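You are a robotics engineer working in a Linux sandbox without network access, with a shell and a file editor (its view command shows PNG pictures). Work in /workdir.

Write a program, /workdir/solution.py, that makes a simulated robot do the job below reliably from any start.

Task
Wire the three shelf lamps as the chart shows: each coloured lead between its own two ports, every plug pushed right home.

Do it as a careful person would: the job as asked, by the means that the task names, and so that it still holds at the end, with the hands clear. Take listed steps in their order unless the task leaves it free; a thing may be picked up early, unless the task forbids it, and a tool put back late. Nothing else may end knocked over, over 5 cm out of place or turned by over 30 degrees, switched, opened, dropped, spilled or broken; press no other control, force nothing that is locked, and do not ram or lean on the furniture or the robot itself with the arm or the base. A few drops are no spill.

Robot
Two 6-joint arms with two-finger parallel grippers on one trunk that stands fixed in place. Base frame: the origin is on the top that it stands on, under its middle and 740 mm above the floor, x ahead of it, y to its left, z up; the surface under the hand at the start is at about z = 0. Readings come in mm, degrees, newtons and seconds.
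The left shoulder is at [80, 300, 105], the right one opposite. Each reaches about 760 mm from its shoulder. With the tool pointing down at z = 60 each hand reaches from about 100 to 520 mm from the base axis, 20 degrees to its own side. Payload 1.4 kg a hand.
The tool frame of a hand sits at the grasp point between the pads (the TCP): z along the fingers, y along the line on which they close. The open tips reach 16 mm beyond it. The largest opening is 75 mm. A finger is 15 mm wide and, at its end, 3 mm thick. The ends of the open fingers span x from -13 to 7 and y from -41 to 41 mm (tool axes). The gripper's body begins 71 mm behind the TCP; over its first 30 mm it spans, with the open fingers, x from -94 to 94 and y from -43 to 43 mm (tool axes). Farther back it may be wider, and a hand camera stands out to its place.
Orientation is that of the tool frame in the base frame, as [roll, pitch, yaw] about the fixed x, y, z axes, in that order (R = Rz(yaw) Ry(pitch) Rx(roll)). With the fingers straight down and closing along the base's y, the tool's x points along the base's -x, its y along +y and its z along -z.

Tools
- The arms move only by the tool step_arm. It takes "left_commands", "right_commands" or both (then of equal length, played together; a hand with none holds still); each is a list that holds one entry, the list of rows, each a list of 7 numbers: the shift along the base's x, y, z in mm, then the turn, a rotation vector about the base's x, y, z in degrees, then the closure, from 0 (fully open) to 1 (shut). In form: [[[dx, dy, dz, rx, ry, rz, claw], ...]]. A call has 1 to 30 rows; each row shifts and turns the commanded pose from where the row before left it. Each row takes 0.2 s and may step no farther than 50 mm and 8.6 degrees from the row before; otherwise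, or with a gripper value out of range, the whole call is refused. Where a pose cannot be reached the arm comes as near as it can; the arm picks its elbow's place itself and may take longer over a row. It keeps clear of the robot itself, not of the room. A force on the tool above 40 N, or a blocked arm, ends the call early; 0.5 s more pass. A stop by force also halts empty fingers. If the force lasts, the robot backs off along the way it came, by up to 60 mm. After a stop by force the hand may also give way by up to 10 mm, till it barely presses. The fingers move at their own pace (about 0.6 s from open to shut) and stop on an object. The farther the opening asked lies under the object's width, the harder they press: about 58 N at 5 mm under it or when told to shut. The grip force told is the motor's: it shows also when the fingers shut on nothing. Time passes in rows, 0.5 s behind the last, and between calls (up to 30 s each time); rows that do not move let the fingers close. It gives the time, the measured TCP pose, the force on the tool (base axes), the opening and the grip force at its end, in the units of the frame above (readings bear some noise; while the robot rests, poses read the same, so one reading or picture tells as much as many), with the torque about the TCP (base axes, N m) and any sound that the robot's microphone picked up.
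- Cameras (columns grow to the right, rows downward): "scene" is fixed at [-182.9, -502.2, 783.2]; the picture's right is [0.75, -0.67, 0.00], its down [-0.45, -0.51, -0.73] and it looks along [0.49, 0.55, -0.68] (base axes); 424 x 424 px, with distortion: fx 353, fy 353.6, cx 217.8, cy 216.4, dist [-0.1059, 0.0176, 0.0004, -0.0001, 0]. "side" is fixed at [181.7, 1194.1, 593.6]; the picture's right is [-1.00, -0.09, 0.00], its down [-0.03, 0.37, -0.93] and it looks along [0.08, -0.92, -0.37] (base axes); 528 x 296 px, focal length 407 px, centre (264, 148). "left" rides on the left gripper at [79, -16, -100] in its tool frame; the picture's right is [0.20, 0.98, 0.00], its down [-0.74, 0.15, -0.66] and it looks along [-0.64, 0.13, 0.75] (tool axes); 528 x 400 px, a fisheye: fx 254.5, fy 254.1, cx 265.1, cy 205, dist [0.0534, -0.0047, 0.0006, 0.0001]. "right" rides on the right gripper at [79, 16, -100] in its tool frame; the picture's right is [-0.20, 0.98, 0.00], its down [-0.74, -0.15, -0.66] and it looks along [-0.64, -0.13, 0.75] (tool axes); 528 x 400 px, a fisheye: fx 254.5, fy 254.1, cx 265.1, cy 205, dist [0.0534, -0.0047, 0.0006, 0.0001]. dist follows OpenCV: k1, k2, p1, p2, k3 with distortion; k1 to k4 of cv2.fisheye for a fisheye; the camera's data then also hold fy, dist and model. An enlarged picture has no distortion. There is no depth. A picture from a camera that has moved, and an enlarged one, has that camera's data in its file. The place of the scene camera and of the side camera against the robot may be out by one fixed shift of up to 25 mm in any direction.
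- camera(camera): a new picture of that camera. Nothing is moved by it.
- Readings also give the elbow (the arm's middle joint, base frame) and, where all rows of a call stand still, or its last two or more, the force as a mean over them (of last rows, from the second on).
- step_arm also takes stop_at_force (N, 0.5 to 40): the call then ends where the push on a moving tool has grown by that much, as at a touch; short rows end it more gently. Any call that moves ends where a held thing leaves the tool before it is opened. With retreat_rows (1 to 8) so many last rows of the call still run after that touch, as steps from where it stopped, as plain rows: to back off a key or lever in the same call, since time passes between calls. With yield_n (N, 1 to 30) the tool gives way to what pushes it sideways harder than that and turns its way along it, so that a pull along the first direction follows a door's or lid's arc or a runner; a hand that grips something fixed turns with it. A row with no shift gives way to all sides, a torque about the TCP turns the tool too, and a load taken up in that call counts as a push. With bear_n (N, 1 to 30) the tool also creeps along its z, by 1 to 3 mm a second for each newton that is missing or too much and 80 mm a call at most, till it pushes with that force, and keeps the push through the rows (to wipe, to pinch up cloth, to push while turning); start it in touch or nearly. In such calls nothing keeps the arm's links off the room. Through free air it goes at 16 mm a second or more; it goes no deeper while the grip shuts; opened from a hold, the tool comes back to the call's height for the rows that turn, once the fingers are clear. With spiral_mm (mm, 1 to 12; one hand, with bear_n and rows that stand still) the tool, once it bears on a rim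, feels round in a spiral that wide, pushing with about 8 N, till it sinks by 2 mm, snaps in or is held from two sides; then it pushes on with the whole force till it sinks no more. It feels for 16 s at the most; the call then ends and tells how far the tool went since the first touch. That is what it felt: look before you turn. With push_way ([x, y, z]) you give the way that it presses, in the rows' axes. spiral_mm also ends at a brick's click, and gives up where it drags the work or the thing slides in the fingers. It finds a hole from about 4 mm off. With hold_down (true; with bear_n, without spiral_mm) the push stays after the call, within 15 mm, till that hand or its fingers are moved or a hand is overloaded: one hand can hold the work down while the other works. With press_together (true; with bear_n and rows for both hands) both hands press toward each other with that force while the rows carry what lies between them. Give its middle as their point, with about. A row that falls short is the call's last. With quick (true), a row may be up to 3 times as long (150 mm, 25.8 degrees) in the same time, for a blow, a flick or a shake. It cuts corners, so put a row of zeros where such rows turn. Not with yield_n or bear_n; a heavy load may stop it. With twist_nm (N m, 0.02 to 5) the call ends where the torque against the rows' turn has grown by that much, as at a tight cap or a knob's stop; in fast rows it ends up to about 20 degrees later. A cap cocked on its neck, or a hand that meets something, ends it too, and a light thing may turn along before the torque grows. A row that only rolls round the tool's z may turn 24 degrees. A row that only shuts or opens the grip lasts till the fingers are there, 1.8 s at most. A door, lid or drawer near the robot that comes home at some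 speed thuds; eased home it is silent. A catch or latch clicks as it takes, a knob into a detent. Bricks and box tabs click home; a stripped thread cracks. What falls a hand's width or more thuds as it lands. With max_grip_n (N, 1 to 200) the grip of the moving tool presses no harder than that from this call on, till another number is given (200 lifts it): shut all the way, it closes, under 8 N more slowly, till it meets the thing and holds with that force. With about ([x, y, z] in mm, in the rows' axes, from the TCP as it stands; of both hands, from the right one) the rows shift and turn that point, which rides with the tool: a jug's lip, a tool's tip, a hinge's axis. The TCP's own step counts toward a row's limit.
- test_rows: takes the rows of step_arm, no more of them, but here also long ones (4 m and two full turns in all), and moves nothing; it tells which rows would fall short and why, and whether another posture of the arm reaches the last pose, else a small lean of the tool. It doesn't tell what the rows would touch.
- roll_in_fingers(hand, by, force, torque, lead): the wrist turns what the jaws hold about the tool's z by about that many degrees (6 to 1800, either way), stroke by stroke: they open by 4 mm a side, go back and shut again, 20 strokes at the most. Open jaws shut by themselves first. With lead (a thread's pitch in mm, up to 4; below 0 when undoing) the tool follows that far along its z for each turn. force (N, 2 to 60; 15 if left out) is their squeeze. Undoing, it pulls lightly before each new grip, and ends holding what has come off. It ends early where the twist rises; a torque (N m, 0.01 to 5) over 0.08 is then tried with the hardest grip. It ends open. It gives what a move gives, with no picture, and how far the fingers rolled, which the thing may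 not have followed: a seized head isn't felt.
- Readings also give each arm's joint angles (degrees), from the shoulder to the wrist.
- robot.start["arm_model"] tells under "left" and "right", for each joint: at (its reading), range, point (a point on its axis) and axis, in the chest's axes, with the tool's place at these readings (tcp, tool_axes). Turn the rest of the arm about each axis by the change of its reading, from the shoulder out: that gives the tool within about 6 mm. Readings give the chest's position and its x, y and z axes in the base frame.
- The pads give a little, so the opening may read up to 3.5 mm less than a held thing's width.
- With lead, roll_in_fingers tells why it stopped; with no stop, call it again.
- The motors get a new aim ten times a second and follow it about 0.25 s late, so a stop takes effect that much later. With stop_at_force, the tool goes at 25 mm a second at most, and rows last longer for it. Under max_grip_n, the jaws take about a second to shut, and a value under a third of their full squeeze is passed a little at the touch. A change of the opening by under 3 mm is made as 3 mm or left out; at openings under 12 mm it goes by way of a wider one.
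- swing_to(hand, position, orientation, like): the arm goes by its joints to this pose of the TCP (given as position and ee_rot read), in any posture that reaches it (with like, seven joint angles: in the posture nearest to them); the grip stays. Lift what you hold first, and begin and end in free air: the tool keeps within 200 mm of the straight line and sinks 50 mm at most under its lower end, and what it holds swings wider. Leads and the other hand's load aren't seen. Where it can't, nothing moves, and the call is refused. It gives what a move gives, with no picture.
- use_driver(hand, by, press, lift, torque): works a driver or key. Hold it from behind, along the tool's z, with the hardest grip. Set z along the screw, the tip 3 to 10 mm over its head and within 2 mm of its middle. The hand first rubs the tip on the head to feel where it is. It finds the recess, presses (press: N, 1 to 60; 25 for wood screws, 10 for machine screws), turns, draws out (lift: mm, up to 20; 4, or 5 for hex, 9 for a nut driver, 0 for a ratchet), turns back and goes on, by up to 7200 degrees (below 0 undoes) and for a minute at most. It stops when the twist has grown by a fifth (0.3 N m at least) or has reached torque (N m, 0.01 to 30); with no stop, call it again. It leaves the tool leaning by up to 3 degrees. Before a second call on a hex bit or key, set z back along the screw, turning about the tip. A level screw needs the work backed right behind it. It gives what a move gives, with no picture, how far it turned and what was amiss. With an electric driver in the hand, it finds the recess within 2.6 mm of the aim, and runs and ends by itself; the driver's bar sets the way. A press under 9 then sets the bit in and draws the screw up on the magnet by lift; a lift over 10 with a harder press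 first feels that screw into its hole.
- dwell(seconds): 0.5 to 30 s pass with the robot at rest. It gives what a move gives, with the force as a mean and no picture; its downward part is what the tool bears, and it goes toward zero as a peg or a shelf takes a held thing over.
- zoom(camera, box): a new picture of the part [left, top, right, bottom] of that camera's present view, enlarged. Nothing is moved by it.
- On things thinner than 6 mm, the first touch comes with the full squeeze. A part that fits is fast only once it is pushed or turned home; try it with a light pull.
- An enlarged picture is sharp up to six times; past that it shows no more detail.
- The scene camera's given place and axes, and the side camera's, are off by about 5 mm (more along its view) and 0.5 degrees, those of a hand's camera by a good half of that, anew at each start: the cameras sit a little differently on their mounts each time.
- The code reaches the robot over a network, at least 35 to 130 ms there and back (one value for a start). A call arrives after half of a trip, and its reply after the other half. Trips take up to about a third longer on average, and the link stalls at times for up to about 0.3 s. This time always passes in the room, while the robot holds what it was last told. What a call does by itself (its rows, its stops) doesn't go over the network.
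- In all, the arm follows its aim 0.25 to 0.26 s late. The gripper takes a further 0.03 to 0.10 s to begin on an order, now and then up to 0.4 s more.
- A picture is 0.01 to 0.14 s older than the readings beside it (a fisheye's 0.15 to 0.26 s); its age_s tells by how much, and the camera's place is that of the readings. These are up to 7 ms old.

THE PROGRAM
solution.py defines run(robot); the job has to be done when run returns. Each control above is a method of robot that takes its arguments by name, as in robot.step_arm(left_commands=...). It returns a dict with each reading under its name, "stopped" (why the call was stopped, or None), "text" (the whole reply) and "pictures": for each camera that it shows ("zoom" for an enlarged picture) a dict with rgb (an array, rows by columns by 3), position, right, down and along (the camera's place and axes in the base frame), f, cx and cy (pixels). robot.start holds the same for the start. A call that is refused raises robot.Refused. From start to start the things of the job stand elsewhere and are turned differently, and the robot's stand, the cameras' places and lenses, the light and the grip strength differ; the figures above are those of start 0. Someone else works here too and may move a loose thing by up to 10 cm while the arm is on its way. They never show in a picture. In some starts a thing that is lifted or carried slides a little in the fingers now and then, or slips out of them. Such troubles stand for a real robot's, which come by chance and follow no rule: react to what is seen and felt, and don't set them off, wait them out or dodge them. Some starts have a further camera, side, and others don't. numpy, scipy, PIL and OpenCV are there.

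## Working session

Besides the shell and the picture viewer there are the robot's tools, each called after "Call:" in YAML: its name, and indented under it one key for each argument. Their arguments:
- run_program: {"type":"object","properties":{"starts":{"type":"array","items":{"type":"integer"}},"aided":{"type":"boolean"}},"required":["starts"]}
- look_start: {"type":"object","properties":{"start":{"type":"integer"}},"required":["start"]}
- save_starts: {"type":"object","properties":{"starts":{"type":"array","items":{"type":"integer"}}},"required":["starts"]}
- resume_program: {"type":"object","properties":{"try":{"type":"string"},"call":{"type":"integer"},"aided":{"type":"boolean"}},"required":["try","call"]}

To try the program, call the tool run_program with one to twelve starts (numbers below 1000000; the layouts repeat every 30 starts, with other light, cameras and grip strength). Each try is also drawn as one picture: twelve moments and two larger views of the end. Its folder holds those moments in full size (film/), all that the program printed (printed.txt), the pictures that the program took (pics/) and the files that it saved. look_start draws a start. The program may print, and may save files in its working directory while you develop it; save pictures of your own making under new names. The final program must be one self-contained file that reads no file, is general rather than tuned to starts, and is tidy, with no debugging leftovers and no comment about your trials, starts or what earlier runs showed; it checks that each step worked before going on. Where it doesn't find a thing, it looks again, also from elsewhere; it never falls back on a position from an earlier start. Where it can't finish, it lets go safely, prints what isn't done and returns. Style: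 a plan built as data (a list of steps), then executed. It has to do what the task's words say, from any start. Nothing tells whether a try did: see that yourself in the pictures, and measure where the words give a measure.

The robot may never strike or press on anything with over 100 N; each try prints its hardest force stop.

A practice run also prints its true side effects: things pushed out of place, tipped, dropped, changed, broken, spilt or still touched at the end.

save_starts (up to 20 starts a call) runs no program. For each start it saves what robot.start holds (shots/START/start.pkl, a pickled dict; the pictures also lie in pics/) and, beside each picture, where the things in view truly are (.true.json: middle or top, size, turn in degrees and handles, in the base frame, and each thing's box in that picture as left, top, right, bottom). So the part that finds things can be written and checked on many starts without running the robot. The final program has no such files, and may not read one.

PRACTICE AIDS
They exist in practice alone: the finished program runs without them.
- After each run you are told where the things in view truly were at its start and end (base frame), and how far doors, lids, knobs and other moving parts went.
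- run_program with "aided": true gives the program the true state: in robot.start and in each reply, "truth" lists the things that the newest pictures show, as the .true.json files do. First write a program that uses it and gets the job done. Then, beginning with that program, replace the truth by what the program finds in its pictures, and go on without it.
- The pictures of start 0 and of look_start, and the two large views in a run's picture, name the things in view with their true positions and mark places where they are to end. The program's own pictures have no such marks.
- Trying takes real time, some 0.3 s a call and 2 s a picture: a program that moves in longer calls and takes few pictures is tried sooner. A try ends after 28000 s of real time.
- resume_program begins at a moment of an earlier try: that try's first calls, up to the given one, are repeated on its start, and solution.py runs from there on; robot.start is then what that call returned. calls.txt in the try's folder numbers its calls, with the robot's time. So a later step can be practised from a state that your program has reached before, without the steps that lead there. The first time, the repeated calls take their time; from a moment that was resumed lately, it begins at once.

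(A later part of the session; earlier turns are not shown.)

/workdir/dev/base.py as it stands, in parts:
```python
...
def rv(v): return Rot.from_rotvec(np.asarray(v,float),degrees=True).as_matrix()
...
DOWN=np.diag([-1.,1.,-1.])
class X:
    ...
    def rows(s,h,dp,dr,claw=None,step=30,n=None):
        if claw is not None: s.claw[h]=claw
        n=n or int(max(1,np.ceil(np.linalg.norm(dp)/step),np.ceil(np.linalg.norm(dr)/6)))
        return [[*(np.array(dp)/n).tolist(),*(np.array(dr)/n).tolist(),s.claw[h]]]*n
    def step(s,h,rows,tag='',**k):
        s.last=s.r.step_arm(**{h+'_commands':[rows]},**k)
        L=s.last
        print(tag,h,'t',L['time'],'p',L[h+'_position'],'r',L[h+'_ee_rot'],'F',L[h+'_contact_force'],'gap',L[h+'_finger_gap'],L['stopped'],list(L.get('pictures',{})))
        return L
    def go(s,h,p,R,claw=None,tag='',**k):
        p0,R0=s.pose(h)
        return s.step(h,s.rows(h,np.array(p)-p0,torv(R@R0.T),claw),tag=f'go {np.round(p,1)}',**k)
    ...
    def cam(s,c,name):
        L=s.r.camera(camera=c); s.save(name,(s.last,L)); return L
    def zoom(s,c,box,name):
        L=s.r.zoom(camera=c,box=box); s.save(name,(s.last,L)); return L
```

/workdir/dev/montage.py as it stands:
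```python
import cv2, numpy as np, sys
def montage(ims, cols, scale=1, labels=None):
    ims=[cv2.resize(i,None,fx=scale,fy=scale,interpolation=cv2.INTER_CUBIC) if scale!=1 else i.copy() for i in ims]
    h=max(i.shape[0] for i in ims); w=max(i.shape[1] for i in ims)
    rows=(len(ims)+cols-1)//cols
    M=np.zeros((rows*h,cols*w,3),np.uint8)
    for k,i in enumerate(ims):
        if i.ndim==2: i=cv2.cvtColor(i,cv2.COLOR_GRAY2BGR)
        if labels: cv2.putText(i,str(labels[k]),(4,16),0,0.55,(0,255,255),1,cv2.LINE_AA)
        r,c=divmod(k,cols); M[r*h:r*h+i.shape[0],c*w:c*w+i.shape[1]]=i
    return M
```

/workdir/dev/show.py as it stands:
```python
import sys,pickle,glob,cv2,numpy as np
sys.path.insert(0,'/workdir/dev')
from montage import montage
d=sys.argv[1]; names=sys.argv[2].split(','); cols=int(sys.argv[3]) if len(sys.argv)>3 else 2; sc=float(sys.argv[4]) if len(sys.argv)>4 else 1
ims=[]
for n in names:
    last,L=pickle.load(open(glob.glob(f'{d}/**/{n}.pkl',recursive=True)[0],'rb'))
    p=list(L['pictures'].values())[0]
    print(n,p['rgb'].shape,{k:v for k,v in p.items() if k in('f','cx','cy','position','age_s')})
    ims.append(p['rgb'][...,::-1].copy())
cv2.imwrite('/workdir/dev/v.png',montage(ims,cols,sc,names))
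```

View /workdir/dev/v.png

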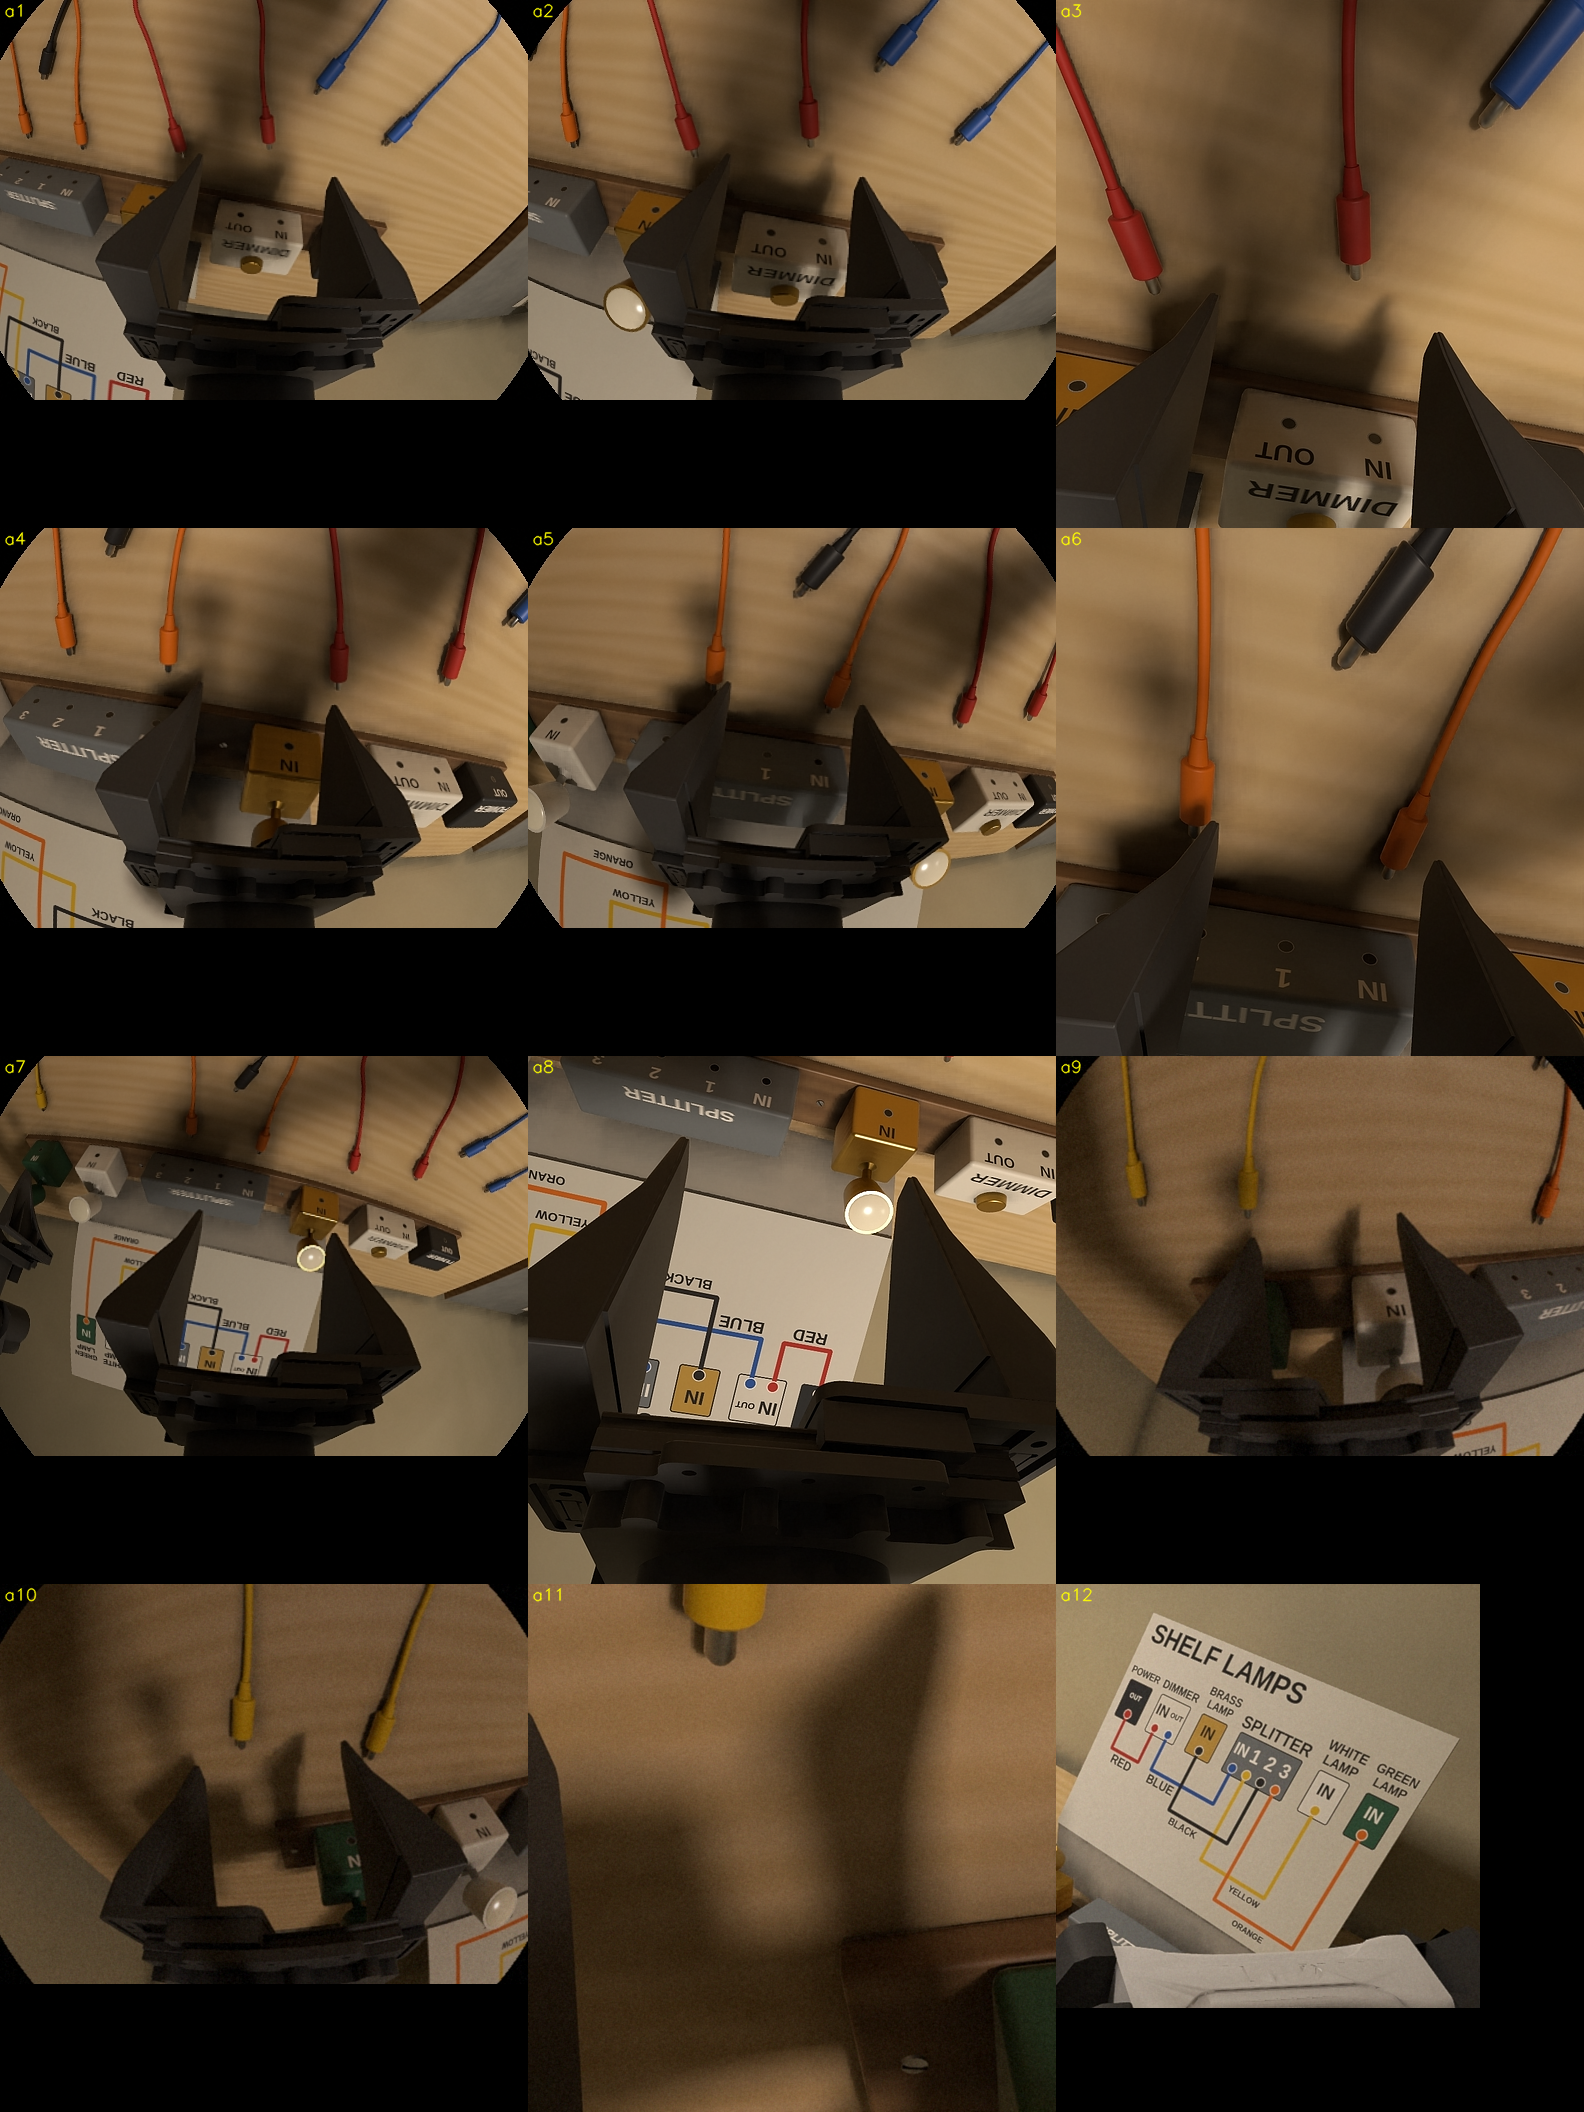

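```bash
cd /workdir; cat dev/base.py > solution.py; cat >> solution.py <<'E'
def run(robot):
    x=X(robot)
    h='left'
    still=lambda n=2: x.step(h,[[0,0,0,0,0,0,x.claw[h]]]*n,'still')
    x.go(h,[380,100,100],DOWN); still(); still(5)
    for ax in range(3):
        for sg,n in ((1,5),(-1,8),(1,4)):
            for i in range(n):
                d=[0,0,0,0,0,0,0]; d[ax]=1.5*sg
                x.step(h,[d,[0]*7],f'ax{ax} {sg}')
    print(robot.start['truth'])
    R=rv([0,0,19])@DOWN
    x.go(h,[378,145,60],R,0.5); still(); x.go(h,[378,145,60],R); still()
    x.cam(h,'b1')
    x.step(h,x.rows(h,[0,0,-60],[0,0,0],n=15),'down',stop_at_force=6)
    print(x.last['text'])
    still()
    x.cam(h,'b2')
    x.step(h,x.rows(h,[0,0,3],[0,0,0],n=1),'up')
    x.step(h,x.rows(h,[0,0,0],[0,0,0],1.0,n=3),'close')
    x.cam(h,'b3')
    x.step(h,x.rows(h,[0,0,25],[0,0,0],n=3),'lift')
    x.cam(h,'b4')
    L=x.zoom(h,[215,110,315,210],'b5'); print(L['truth'])
    x.go(h,[410,200,40],DOWN); still()
    x.cam(h,'b6')
    x.zoom(h,[200,110,330,240],'b7')
    x.go(h,[425,200,35],DOWN); still()
    x.cam(h,'b8')
    L=x.zoom(h,[200,110,330,240],'b9'); print(L['truth'])
E
```

```text
(no output)
```

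Call:
run_program:
  starts: [0]
  aided: true

```text
start 0: the program ran to its end; ended at 73 s after 76 calls; force stops 0; side effects: none; picture: runs/004_start0/film.png
truly, at the start (base frame, mm): red lead middle [256.0, 151.0, 3.0]; red barrel plug middle [349.0, 230.0, 7.0], turned -71.0 degrees; red barrel plug middle [378.0, 145.0, 7.0], turned -71.0 degrees; blue lead middle [191.0, 348.0, 3.0]; blue barrel plug middle [313.0, 355.0, 7.0], turned -109.0 degrees; blue barrel plug middle [284.0, 269.0, 7.0], turned -109.0 degrees; yellow lead middle [240.0, -303.0, 3.0]; yellow barrel plug middle [362.0, -291.0, 7.0], turned -106.0 degrees; yellow barrel plug middle [337.0, -378.0, 7.0], turned -106.0 degrees; black lead middle [187.0, 9.0, 4.0]; black barrel plug middle [309.0, -5.0, 7.0], turned -116.0 degrees; black barrel plug middle [267.0, -83.0, 7.0], turned -118.0 degrees; orange lead middle [273.0, -13.0, 3.0]; orange barrel plug middle [389.0, 28.0, 7.0], turned -93.0 degrees; orange barrel plug middle [385.0, -62.0, 7.0], turned -93.0 degrees; wiring chart middle [633.0, -34.0, 178.0], turned -92.0 degrees
truly, at the end (base frame, mm): red lead middle [256.0, 151.0, 3.0]; red barrel plug middle [349.0, 230.0, 7.0], turned -71.0 degrees; red barrel plug middle [378.0, 145.0, 7.0], turned -71.0 degrees; blue lead middle [191.0, 348.0, 3.0]; blue barrel plug middle [313.0, 355.0, 7.0], turned -109.0 degrees; blue barrel plug middle [284.0, 269.0, 7.0], turned -109.0 degrees; yellow lead middle [240.0, -303.0, 3.0]; yellow barrel plug middle [362.0, -291.0, 7.0], turned -106.0 degrees; yellow barrel plug middle [337.0, -378.0, 7.0], turned -106.0 degrees; black lead middle [187.0, 9.0, 4.0]; black barrel plug middle [309.0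, -5.0, 7.0], turned -116.0 degrees; black barrel plug middle [267.0, -83.0, 7.0], turned -118.0 degrees; orange lead middle [273.0, -13.0, 3.0]; orange barrel plug middle [389.0, 28.0, 7.0], turned -93.0 degrees; orange barrel plug middle [385.0, -62.0, 7.0], turned -93.0 degrees; wiring chart middle [633.0, -34.0, 178.0], turned -92.0 degrees
 left t 72.9 p [409.8, 199.6, 49.0] r [179.7, -3.1, -180.0] F [-12.3, 0.9, 4.0] gap 0.0 None []
[{'name': 'red lead', 'centre': [256.0, 151.0, 3.0], 'corners': [[330.0, 224.0, 6.0], [187.0, 162.0, 2.0], [205.0, 104.0, 2.0], [359.0, 139.0, 6.0]], 'top_z': 6.0}, {'name': 'red barrel plug', 'centre': [349.0, 230.0, 7.0], 'size': [13.0, 13.0, 46.0], 'yaw': -71.0, 'tilt': 90, 'foot_top_z': [0.0, 13.0]}, {'name': 'red barrel plug', 'centre': [378.0, 145.0, 7.0], 'size': [13.0, 13.0, 46.0], 'yaw': -71.0, 'tilt': 90, 'foot_top_z': [0.0, 13.0]}, {'name': 'blue lead', 'centre': [191.0, 348.0, 3.0], 'corners': [[143.0, 397.0, 2.0], [119.0, 340.0, 2.0], [265.0, 276.0, 6.0], [293.0, 361.0, 6.0]], 'top_z': 6.0}, {'name': 'blue barrel plug', 'centre': [313.0, 355.0, 7.0], 'size': [13.0, 13.0, 46.0], 'yaw': -109.0, 'tilt': 90, 'foot_top_z': [0.0, 13.0]}, {'name': 'blue barrel plug', 'centre': [284.0, 269.0, 7.0], 'size': [13.0, 13.0, 46.0], 'yaw': -109.0, 'tilt': 90, 'foot_top_z': [0.0, 13.0]}, {'name': 'yellow lead', 'centre': [240.0, -303.0, 3.0], 'corners': [[186.0, -257.0, 2.0], [177.0, -320.0, 2.0], [317.0, -372.0, 6.0], [342.0, -285.0, 6.0]], 'top_z': 6.0}, {'name': 'yellow barrel plug', 'centre': [362.0, -291.0, 7.0], 'size': [13.0, 13.0, 46.0], 'yaw': -106.0, 'tilt': 90, 'foot_top_z': [0.0, 13.0]}, {'name': 'yellow barrel plug', 'centre': [337.0, -378.0, 7.0], 'size': [13.0, 13.0, 46.0], 'yaw': -106.0, 'tilt': 90, 'foot_top_z': [0.0, 13.0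]}, {'name': 'black lead', 'centre': [187.0, 9.0, 4.0], 'corners': [[143.0, 67.0, 2.0], [116.0, 14.0, 2.0], [249.0, -73.0, 6.0], [290.0, 5.0, 7.0]], 'top_z': 7.0}, {'name': 'black barrel plug', 'centre': [309.0, -5.0, 7.0], 'size': [13.0, 13.0, 46.0], 'yaw': -116.0, 'tilt': 89, 'foot_top_z': [0.0, 14.0]}, {'name': 'black barrel plug', 'centre': [267.0, -83.0, 7.0], 'size': [13.0, 13.0, 46.0], 'yaw': -118.0, 'tilt': 90, 'foot_top_z': [0.0, 13.0]}, {'name': 'orange lead', 'centre': [273.0, -13.0, 3.0], 'corners': [[210.0, 18.0, 2.0], [212.0, -42.0, 2.0], [364.0, -61.0, 6.0], [368.0, 29.0, 6.0]], 'top_z': 6.0}, {'name': 'orange barrel plug', 'centre': [389.0, 28.0, 7.0], 'size': [13.0, 13.0, 46.0], 'yaw': -93.0, 'tilt': 90, 'foot_top_z': [0.0, 13.0]}, {'name': 'orange barrel plug', 'centre': [385.0, -62.0, 7.0], 'size': [13.0, 13.0, 46.0], 'yaw': -93.0, 'tilt': 90, 'foot_top_z': [0.0, 13.0]}, {'name': 'wiring chart', 'centre': [633.0, -34.0, 178.0], 'size': [420.0, 193.0, 355.0], 'yaw': -92.0, 'tilt': 0, 'foot_top_z': [0.0, 355.0]}]
```

```bash
cd /workdir; d=$(ls -d runs/* | tail -1); echo $d; cut -c1-330 $d/printed.txt | grep -v "^right_\|^chest" | sed 's/gap 75.0 None \[\]//; s/ left t//'; python3 dev/show.py $d b1,b2,b3,b4,b5,b6,b7,b8,b9 3 >/dev/null
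```

```text
runs/004_start0
go [380 100 100] 2.0 p [376.7, 100.8, 104.3] r [-178.7, 0.3, 178.5] F [-7.6, 3.1, -4.0] 
still 3.1 p [377.1, 99.6, 104.0] r [-178.8, 0.4, 179.1] F [-6.9, 4.4, -2.7] 
still 4.7 p [377.2, 99.6, 104.1] r [-178.8, 0.4, 179.1] F [-6.4, 3.8, -2.4] 
ax0 1 5.7 p [377.5, 99.4, 104.1] r [-178.8, 0.4, 179.2] F [-8.3, 4.4, -4.1] 
ax0 1 6.7 p [380.4, 98.5, 103.3] r [-178.7, 0.5, 179.3] F [-9.0, 5.3, -3.2] 
ax0 1 7.8 p [381.8, 98.3, 103.5] r [-178.7, 0.6, 179.3] F [-8.4, 3.9, -3.1] 
ax0 1 8.8 p [383.2, 97.4, 103.3] r [-178.6, 0.7, 179.3] F [-8.5, 4.4, -3.2] 
ax0 1 9.8 p [385.1, 96.6, 103.1] r [-178.6, 0.7, 179.4] F [-8.9, 5.3, -2.9] 
ax0 -1 10.8 p [385.1, 96.6, 103.2] r [-178.6, 0.8, 179.4] F [-7.6, 5.0, -3.4] 
ax0 -1 11.8 p [385.1, 96.3, 103.2] r [-178.6, 0.8, 179.3] F [-2.9, 1.9, 0.2] 
ax0 -1 12.9 p [384.9, 96.0, 103.4] r [-178.6, 0.8, 179.3] F [-2.6, 1.0, 0.2] 
ax0 -1 13.9 p [384.6, 95.5, 103.4] r [-178.6, 0.8, 179.2] F [1.9, -1.0, 1.0] 
ax0 -1 14.9 p [384.0, 95.5, 102.4] r [-178.7, 0.7, 179.2] F [3.6, -1.3, 2.1] 
ax0 -1 15.9 p [383.5, 95.8, 102.0] r [-178.7, 0.6, 179.2] F [3.2, -1.1, 1.7] 
ax0 -1 17.0 p [380.5, 96.9, 99.4] r [-179.1, -0.1, 179.3] F [5.3, -2.8, 1.7] 
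ax0 -1 18.0 p [377.9, 98.2, 96.9] r [-179.4, -0.7, 179.4] F [6.8, -3.4, 2.0] 
ax0 1 19.0 p [378.0, 98.3, 96.9] r [-179.4, -0.7, 179.4] F [5.1, -2.0, 1.6] 
ax0 1 20.0 p [378.2, 98.7, 96.9] r [-179.4, -0.7, 179.4] F [1.5, -0.5, -0.3] 
ax0 1 21.1 p [378.2, 98.7, 96.9] r [-179.4, -0.7, 179.4] F [-3.0, 1.5, -1.9] 
ax0 1 22.1 p [378.6, 99.1, 96.9] r [-179.4, -0.7, 179.5] F [-5.3, 2.7, -3.4] 
ax1 1 23.1 p [379.1, 99.6, 97.0] r [-179.4, -0.7, 179.6] F [-3.9, 1.2, -2.7] 
ax1 1 24.1 p [379.2, 99.9, 96.8] r [-179.4, -0.7, 179.6] F [-1.8, 0.3, -1.7] 
ax1 1 25.1 p [379.4, 100.1, 96.9] r [-179.4, -0.6, 179.7] F [1.2, -1.5, 0.7] 
ax1 1 26.2 p [380.3, 101.6, 97.0] r [-179.4, -0.6, 179.9] F [2.4, -2.2, 1.0] 
ax1 1 27.2 p [381.0, 102.8, 97.2] r [-179.4, -0.6, -179.9] F [2.8, -3.0, 0.8] 
ax1 -1 28.2 p [380.9, 102.7, 97.2] r [-179.4, -0.6, -179.9] F [3.5, -1.3, 0.8] 
ax1 -1 29.2 p [380.8, 102.1, 97.0] r [-179.4, -0.6, 180.0] F [2.1, -1.2, 0.6] 
ax1 -1 30.3 p [380.1, 101.7, 97.0] r [-179.4, -0.6, 179.9] F [2.1, -1.0, 1.1] 
ax1 -1 31.3 p [379.8, 101.2, 97.1] r [-179.4, -0.6, 179.9] F [-2.8, 0.9, -1.5] 
ax1 -1 32.3 p [379.9, 100.9, 97.2] r [-179.4, -0.6, 179.8] F [-0.5, 1.1, -0.9] 
ax1 -1 33.4 p [379.2, 100.1, 97.2] r [-179.4, -0.7, 179.7] F [-4.6, 4.3, -2.8] 
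ax1 -1 34.4 p [379.6, 98.4, 98.4] r [-179.3, -0.4, 179.5] F [-5.8, 4.6, -3.9] 
ax1 -1 35.4 p [380.8, 96.7, 100.1] r [-179.1, 0.0, 179.5] F [-7.0, 4.8, -2.6] 
ax1 1 36.4 p [380.8, 96.3, 100.2] r [-179.1, 0.0, 179.5] F [-4.6, 3.6, -2.5] 
ax1 1 37.5 p [381.1, 96.7, 100.3] r [-179.1, 0.0, 179.6] F [-2.9, 2.0, -2.0] 
ax1 1 38.5 p [381.4, 97.1, 100.2] r [-179.1, 0.1, 179.7] F [-1.9, 0.0, 0.1] 
ax1 1 39.5 p [381.9, 97.6, 100.2] r [-179.1, 0.1, 179.8] F [0.5, -0.4, 0.1] 
ax2 1 40.5 p [381.8, 97.6, 100.2] r [-179.1, 0.1, 179.7] F [-1.1, 0.6, -0.4] 
ax2 1 41.6 p [381.8, 98.0, 100.3] r [-179.1, 0.0, 179.8] F [-2.0, 0.7, -1.4] 
ax2 1 42.6 p [380.9, 98.1, 100.6] r [-179.2, -0.1, 179.8] F [-3.4, 1.1, -2.2] 
ax2 1 43.6 p [379.9, 98.8, 100.8] r [-179.3, -0.4, 179.7] F [-4.7, 3.2, -2.8] 
ax2 1 44.6 p [380.3, 98.8, 103.3] r [-179.3, -0.3, 179.8] F [-4.5, 2.6, -3.5] 
ax2 -1 45.7 p [380.5, 98.7, 103.3] r [-179.3, -0.2, 179.8] F [-2.4, 0.5, -1.1] 
ax2 -1 46.7 p [380.6, 98.4, 103.2] r [-179.2, -0.2, 179.8] F [2.1, -1.2, 0.8] 
ax2 -1 47.7 p [380.6, 98.3, 103.2] r [-179.2, -0.2, 179.7] F [1.4, -1.7, 1.9] 
ax2 -1 48.7 p [380.8, 98.7, 103.1] r [-179.2, -0.2, 179.8] F [3.1, -1.1, 1.4] 
ax2 -1 49.8 p [379.6, 98.9, 101.7] r [-179.4, -0.4, 179.7] F [4.1, -1.1, 2.6] 
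ax2 -1 50.8 p [379.7, 99.1, 101.7] r [-179.4, -0.4, 179.8] F [2.5, -0.4, 1.5] 
ax2 -1 51.8 p [379.1, 99.4, 101.1] r [-179.5, -0.6, 179.8] F [3.1, -2.8, 2.9] 
ax2 -1 52.8 p [378.2, 100.1, 97.9] r [-179.6, -0.8, 179.8] F [4.8, -1.6, 1.0] 
ax2 1 53.8 p [378.0, 99.7, 97.9] r [-179.6, -0.8, 179.7] F [3.9, -1.5, 1.8] 
ax2 1 54.9 p [378.1, 99.9, 97.9] r [-179.6, -0.8, 179.8] F [2.9, -1.8, 0.9] 
ax2 1 55.9 p [378.1, 100.1, 97.9] r [-179.6, -0.8, 179.8] F [0.3, -0.8, -0.5] 
ax2 1 56.9 p [378.1, 100.2, 98.0] r [-179.6, -0.8, 179.8] F [0.0, -0.5, -1.3] 
[{'name': 'red lead', 'centre': [256.0, 151.0, 3.0], 'corners': [[330.0, 224.0, 6.0], [187.0, 162.0, 2.0], [205.0, 104.0, 2.0], [359.0, 139.0, 6.0]], 'top_z': 6.0}, {'name': 'red barrel plug', 'centre': [349.0, 230.0, 7.0], 'size': [13.0, 13.0, 46.0], 'yaw': -71.0, 'tilt': 90, 'foot_top_z': [0.0, 13.0]}, {'name': 'red barrel plu
go [378 145  60] 58.3 p [373.0, 137.3, 65.1] r [179.8, -1.4, -164.3] F [3.1, -4.6, 3.2] gap 38.1 None []
still 59.4 p [373.2, 137.1, 64.9] r [179.9, -1.3, -164.0] F [4.4, -5.6, 4.5] gap 38.1 None []
go [378 145  60] 60.2 p [374.2, 139.6, 63.4] r [-179.3, -0.8, -162.1] F [3.2, -6.7, 5.1] gap 38.2 None []
still 61.2 p [374.3, 139.7, 63.4] r [-179.3, -0.8, -162.1] F [3.3, -6.0, 4.1] gap 38.2 None []
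down 63.2 p [375.4, 137.5, 59.7] r [-177.6, 0.7, -162.4] F [-1.8, 1.2, -0.2] gap 37.9 stopped in row 6 (left hand): the force on the tool changed by as much as was asked; the commanded pose now lies on the row's line, as far along as the tool got []
time: 63.2
left_position: [375.4, 137.5, 59.7]
left_ee_rot: [-177.6, 0.7, -162.4]
left_contact_force: [-1.8, 1.2, -0.2]
left_wrist_torque: [-0.17, -0.29, 0.06]
left_finger_gap: 37.9
left_finger_force: 0.0
left_joint angles: [22.1, 24.7, 0.0, 89.3, 64.0, 88.6, 39.7]
left_elbow: [181.1, 250.9, 345.1]
left joints allow a turn about the tool's z of: [160.0, -80.0]
stopped in row 6 (left hand): the force on the tool changed by as much as was asked; the commanded pose now lies on the row's line, as far along as the tool got
still 64.2 p [375.3, 137.4, 59.8] r [-177.6, 0.7, -162.4] F [-2.6, 0.4, -0.6] gap 38.1 None []
up 65.2 p [375.1, 137.6, 59.9] r [-177.7, 0.7, -162.4] F [-3.1, 0.7, -1.4] gap 38.1 None []
close 66.6 p [374.5, 138.0, 60.0] r [-177.8, 0.5, -162.4] F [-3.6, 1.2, -1.8] gap 0.0 None []
lift 68.0 p [374.9, 138.1, 78.5] r [-178.1, 0.1, -162.4] F [-2.6, 1.4, -3.5] gap 0.0 None []
[{'name': 'red lead', 'centre': [256.0, 151.0, 3.0], 'corners': [[330.0, 224.0, 6.0], [187.0, 162.0, 2.0], [205.0, 104.0, 2.0], [359.0, 139.0, 6.0]], 'top_z': 6.0}, {'name': 'red barrel plug', 'centre': [349.0, 230.0, 7.0], 'size': [13.0, 13.0, 46.0], 'yaw': -71.0, 'tilt': 90, 'foot_top_z': [0.0, 13.0]}, {'name': 'red barrel plu
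go [410 200  40] 69.5 p [398.2, 200.1, 54.1] r [-179.7, -0.9, -177.9] F [-8.1, 1.3, -0.8] gap 0.0 None []
still 70.5 p [399.8, 200.8, 54.8] r [-179.6, -0.6, -179.1] F [-7.8, 1.6, -0.4] gap 0.0 None []
go [425 200  35] 71.8 p [409.9, 199.6, 49.0] r [179.7, -3.0, 180.0] F [-12.0, 0.3, 3.0] gap 0.0 None []
still 72.9 p [409.8, 199.6, 49.0] r [179.7, -3.1, -180.0] F [-12.3, 0.9, 4.0] gap 0.0 None []
[{'name': 'red lead', 'centre': [256.0, 151.0, 3.0], 'corners': [[330.0, 224.0, 6.0], [187.0, 162.0, 2.0], [205.0, 104.0, 2.0], [359.0, 139.0, 6.0]], 'top_z': 6.0}, {'name': 'red barrel plug', 'centre': [349.0, 230.0, 7.0], 'size': [13.0, 13.0, 46.0], 'yaw': -71.0, 'tilt': 90, 'foot_top_z': [0.0, 13.0]}, {'name': 'red barrel plu
```

View /workdir/dev/v.png

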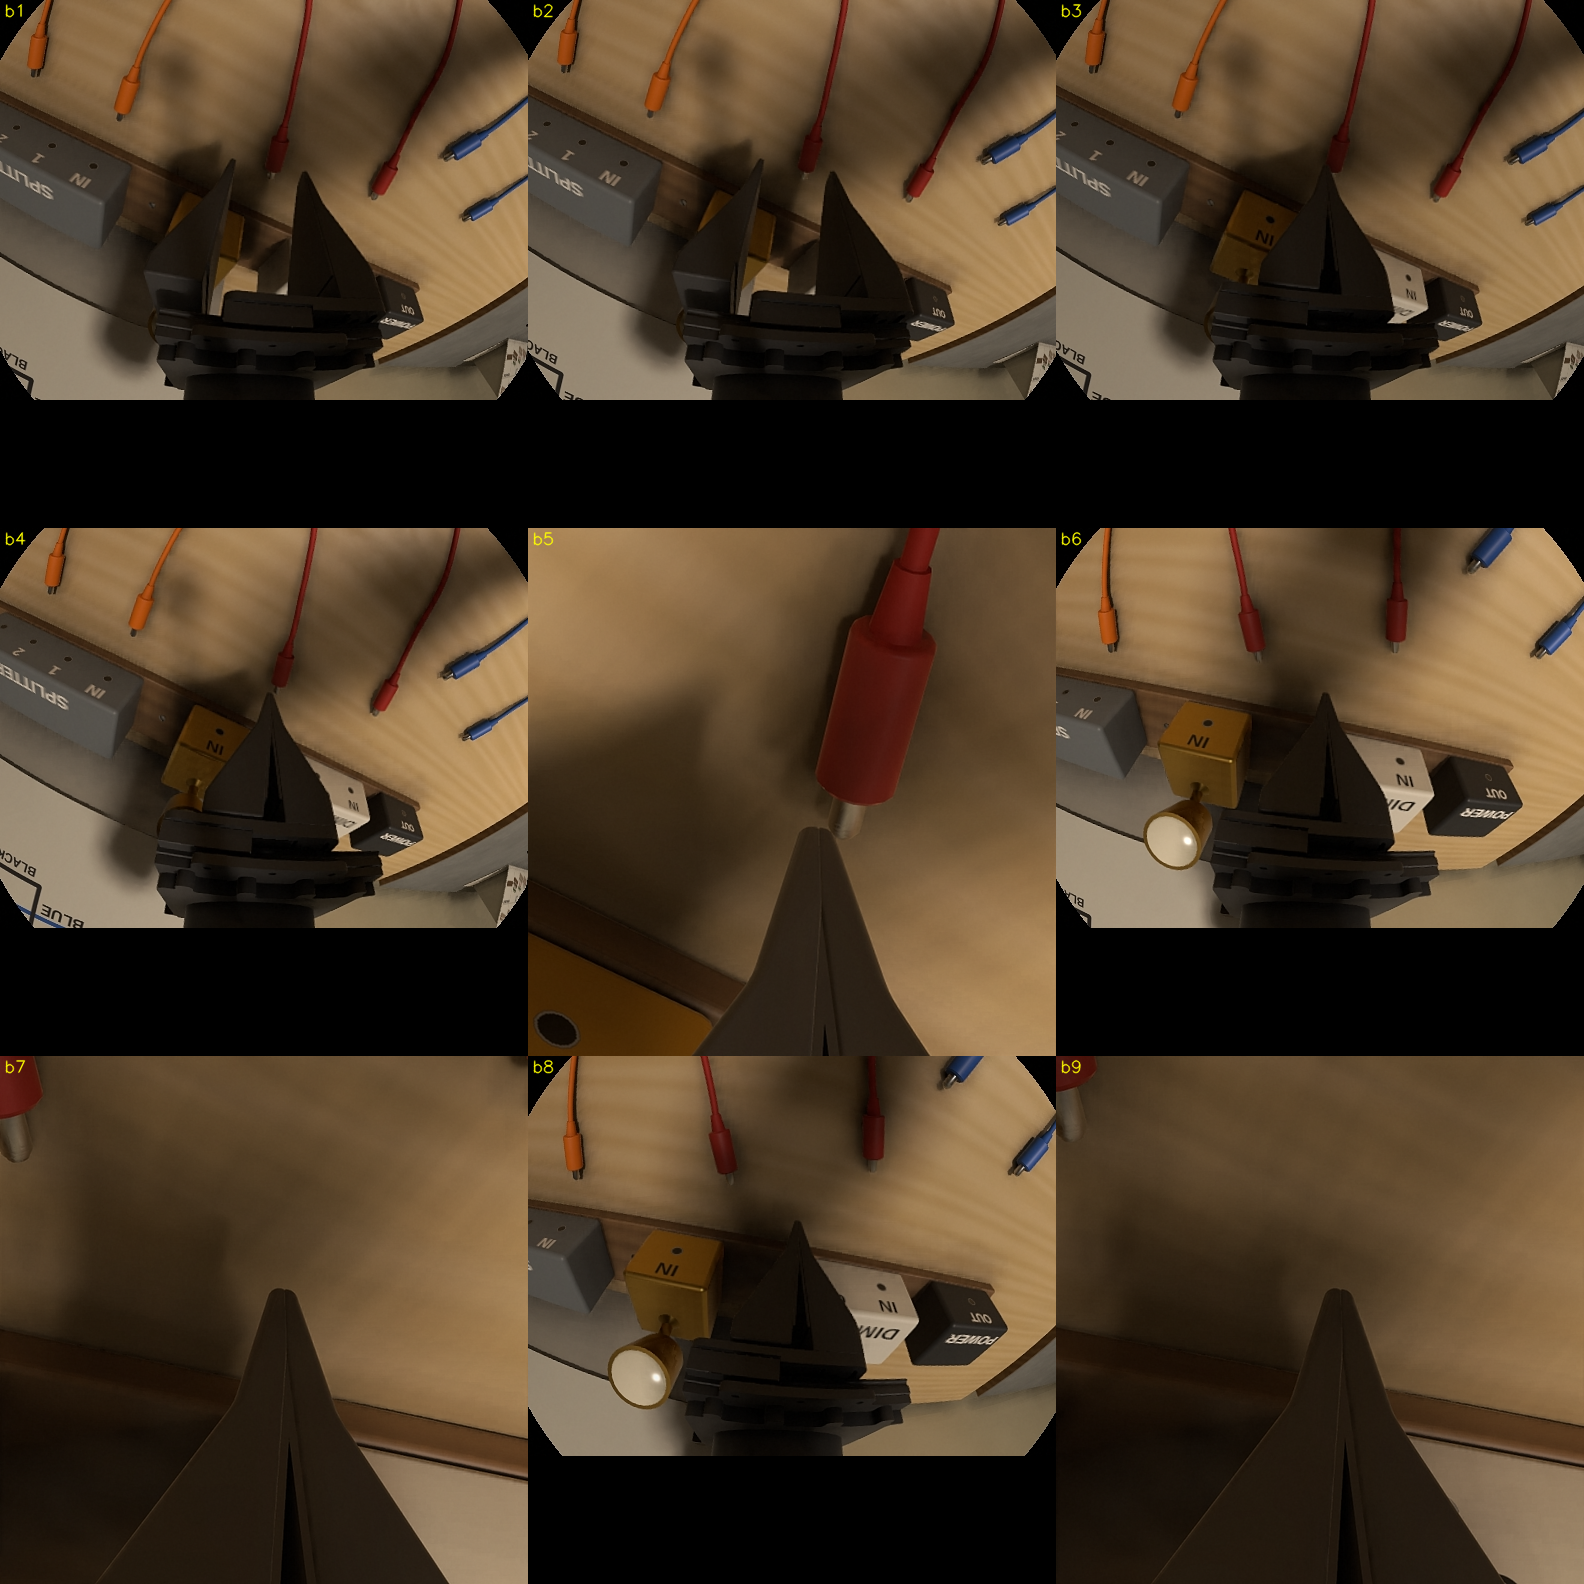

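```bash
cd /workdir; d=runs/004_start0; ls $d/film; python3 -c "
import cv2,glob
f=sorted(glob.glob('$d/film/*'))
print(cv2.imread(f[0]).shape)
import sys; sys.path.insert(0,'dev')
from montage import *
cv2.imwrite('dev/v.png',montage([cv2.imread(k) for k in f[-3:]],3,1))
"
```

```text
00_0s.png
01_6s.png
02_16s.png
03_21s.png
04_26s.png
05_31s.png
06_42s.png
07_47s.png
08_52s.png
09_57s.png
10_70s.png
11_73s.png
(400, 640, 3)
```

View /workdir/runs/004_start0/film.png

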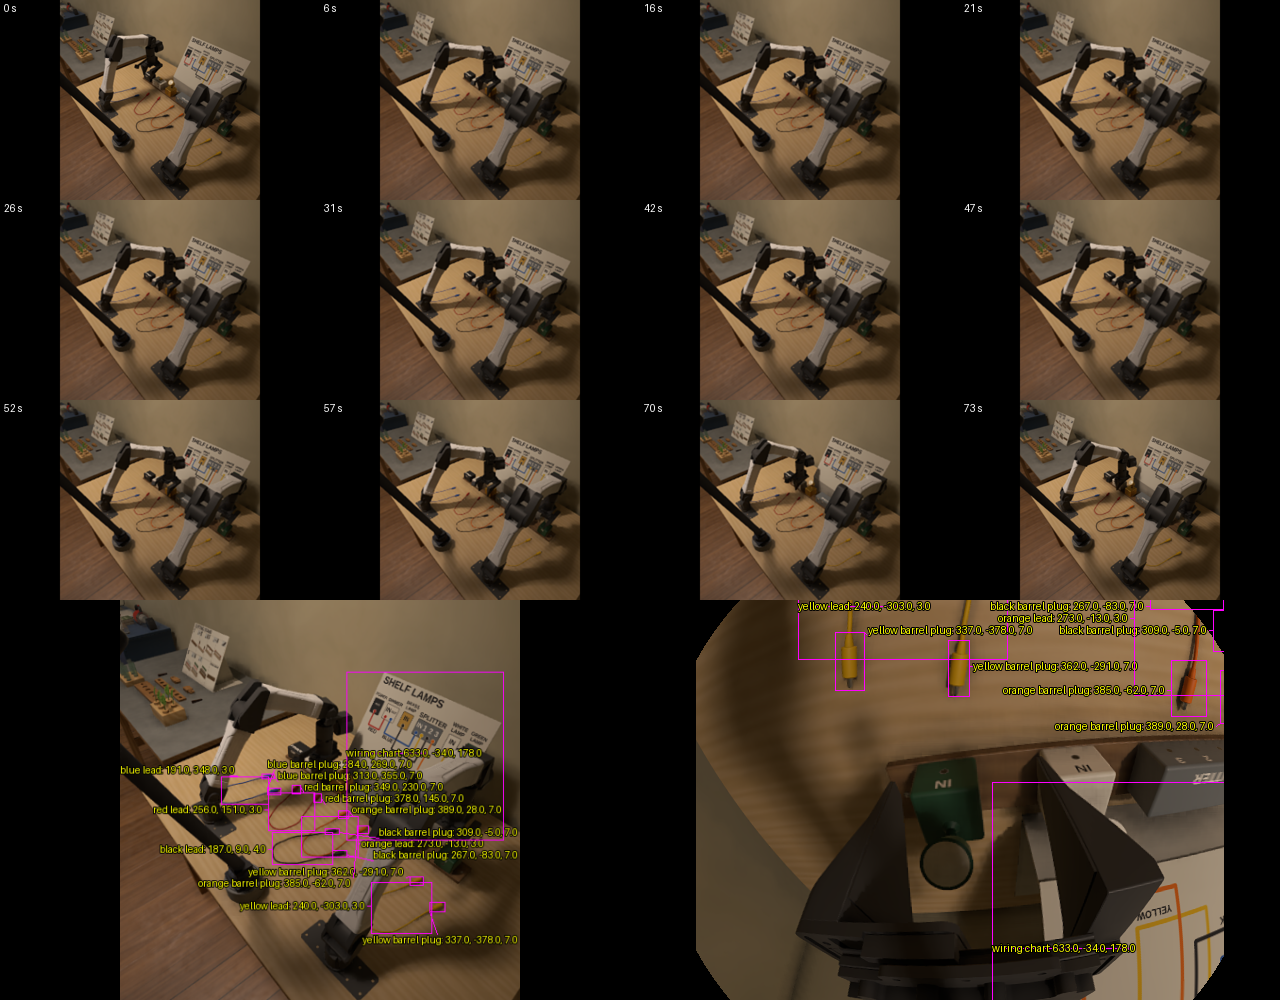

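```bash
cd /workdir; tail -22 runs/004_start0/calls.txt; cat dev/base.py > solution.py; cat >> solution.py <<'E'
def run(robot):
    x=X(robot)
    x.zoom('scene',[160,120,280,240],'c1')
    x.zoom('side',[150,80,290,220],'c2')
    x.claw['left']=1
    x.go('left',[300,300,200],DOWN,0)
    x.go('left',[300,300,200],DOWN,0)
    x.zoom('side',[140,20,320,200],'c3')
    x.zoom('scene',[90,40,220,170],'c4')
    x.go('left',[300,300,200],rv([0,0,-80])@DOWN,0)
    x.go('left',[300,300,200],rv([0,0,-90])@DOWN,0)
    x.zoom('side',[140,20,320,200],'c5')
    x.zoom('side',[100,140,240,280],'c6')
E
```

```text
55 58.3 s step_arm
56 59.4 s step_arm
57 60.2 s step_arm
58 61.2 s step_arm
59 61.3 s camera
60 63.2 s step_arm
61 64.2 s step_arm
62 64.3 s camera
63 65.2 s step_arm
64 66.6 s step_arm
65 66.7 s camera
66 68.0 s step_arm
67 68.1 s camera
68 68.2 s zoom
69 69.5 s step_arm
70 70.5 s step_arm
71 70.7 s camera
72 70.8 s zoom
73 71.8 s step_arm
74 72.9 s step_arm
75 73.0 s camera
76 73.1 s zoom
```

Call:
resume_program:
  try: "runs/004_start0"
  call: 76

```text
start 0: the program ran to its end; ended at 79 s after 10 calls; force stops 0; side effects: none; picture: runs/005_start0/film.png
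truly, at the start (base frame, mm): red lead middle [256.0, 151.0, 3.0]; red barrel plug middle [349.0, 230.0, 7.0], turned -71.0 degrees; red barrel plug middle [378.0, 145.0, 7.0], turned -71.0 degrees; blue lead middle [191.0, 348.0, 3.0]; blue barrel plug middle [313.0, 355.0, 7.0], turned -109.0 degrees; blue barrel plug middle [284.0, 269.0, 7.0], turned -109.0 degrees; yellow lead middle [240.0, -303.0, 3.0]; yellow barrel plug middle [362.0, -291.0, 7.0], turned -106.0 degrees; yellow barrel plug middle [337.0, -378.0, 7.0], turned -106.0 degrees; black lead middle [187.0, 9.0, 4.0]; black barrel plug middle [309.0, -5.0, 7.0], turned -116.0 degrees; black barrel plug middle [267.0, -83.0, 7.0], turned -118.0 degrees; orange lead middle [273.0, -13.0, 3.0]; orange barrel plug middle [389.0, 28.0, 7.0], turned -93.0 degrees; orange barrel plug middle [385.0, -62.0, 7.0], turned -93.0 degrees; wiring chart middle [633.0, -34.0, 178.0], turned -92.0 degrees
truly, at the end (base frame, mm): red lead middle [256.0, 151.0, 3.0]; red barrel plug middle [349.0, 230.0, 7.0], turned -71.0 degrees; red barrel plug middle [378.0, 145.0, 7.0], turned -71.0 degrees; blue lead middle [191.0, 348.0, 3.0]; blue barrel plug middle [313.0, 355.0, 7.0], turned -109.0 degrees; blue barrel plug middle [284.0, 269.0, 7.0], turned -109.0 degrees; yellow lead middle [240.0, -303.0, 3.0]; yellow barrel plug middle [362.0, -291.0, 7.0], turned -106.0 degrees; yellow barrel plug middle [337.0, -378.0, 7.0], turned -106.0 degrees; black lead middle [187.0, 9.0, 4.0]; black barrel plug middle [309.0, -5.0, 7.0], turned -116.0 degrees; black barrel plug middle [267.0, -83.0, 7.0], turned -118.0 degrees; orange lead middle [273.0, -13.0, 3.0]; orange barrel plug middle [389.0, 28.0, 7.0],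 turned -93.0 degrees; orange barrel plug middle [385.0, -62.0, 7.0], turned -93.0 degrees; wiring chart middle [633.0, -34.0, 178.0], turned -92.0 degrees
go [300 300 200] left t 75.6 p [332.5, 298.3, 170.4] r [-179.9, 3.2, -179.6] F [0.0, -0.7, -2.5] gap 75.0 None []
go [300 300 200] left t 76.4 p [319.2, 299.6, 179.5] r [-179.9, 2.3, -180.0] F [0.9, -1.0, -3.0] gap 75.0 None []
go [300 300 200] left t 77.7 p [317.0, 302.7, 181.8] r [179.8, 2.4, 172.5] F [2.1, 1.0, -0.9] gap 75.0 None []
go [300 300 200] left t 78.7 p [317.0, 301.9, 185.3] r [179.3, 3.2, 163.3] F [3.5, -0.9, 0.9] gap 75.0 None []
```

```bash
cd /workdir; d=$(ls -d runs/* | tail -1); echo $d; python3 dev/show.py $d c1,c2,c3,c4,c5,c6 3 
```

```text
runs/005_start0
c1 (424, 424, 3) {'position': array([-182.9, -502.2,  783.2]), 'f': 1233.2, 'cx': 204.1, 'cy': 340.6, 'age_s': 0.051}
c2 (296, 528, 3) {'position': array([ 181.7, 1194.1,  593.6]), 'f': 859.7, 'cx': 357.0, 'cy': 143.8, 'age_s': 0.056}
c3 (296, 528, 3) {'position': array([ 181.7, 1194.1,  593.6]), 'f': 668.7, 'cx': 319.9, 'cy': 210.5, 'age_s': 0.032}
c4 (424, 424, 3) {'position': array([-182.9, -502.2,  783.2]), 'f': 1090.0, 'cx': 414.1, 'cy': 567.2, 'age_s': 0.03}
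c5 (296, 528, 3) {'position': array([ 181.7, 1194.1,  593.6]), 'f': 668.7, 'cx': 319.9, 'cy': 210.5, 'age_s': 0.029}
c6 (296, 528, 3) {'position': array([ 181.7, 1194.1,  593.6]), 'f': 859.7, 'cx': 462.7, 'cy': 16.9, 'age_s': 0.048}
```

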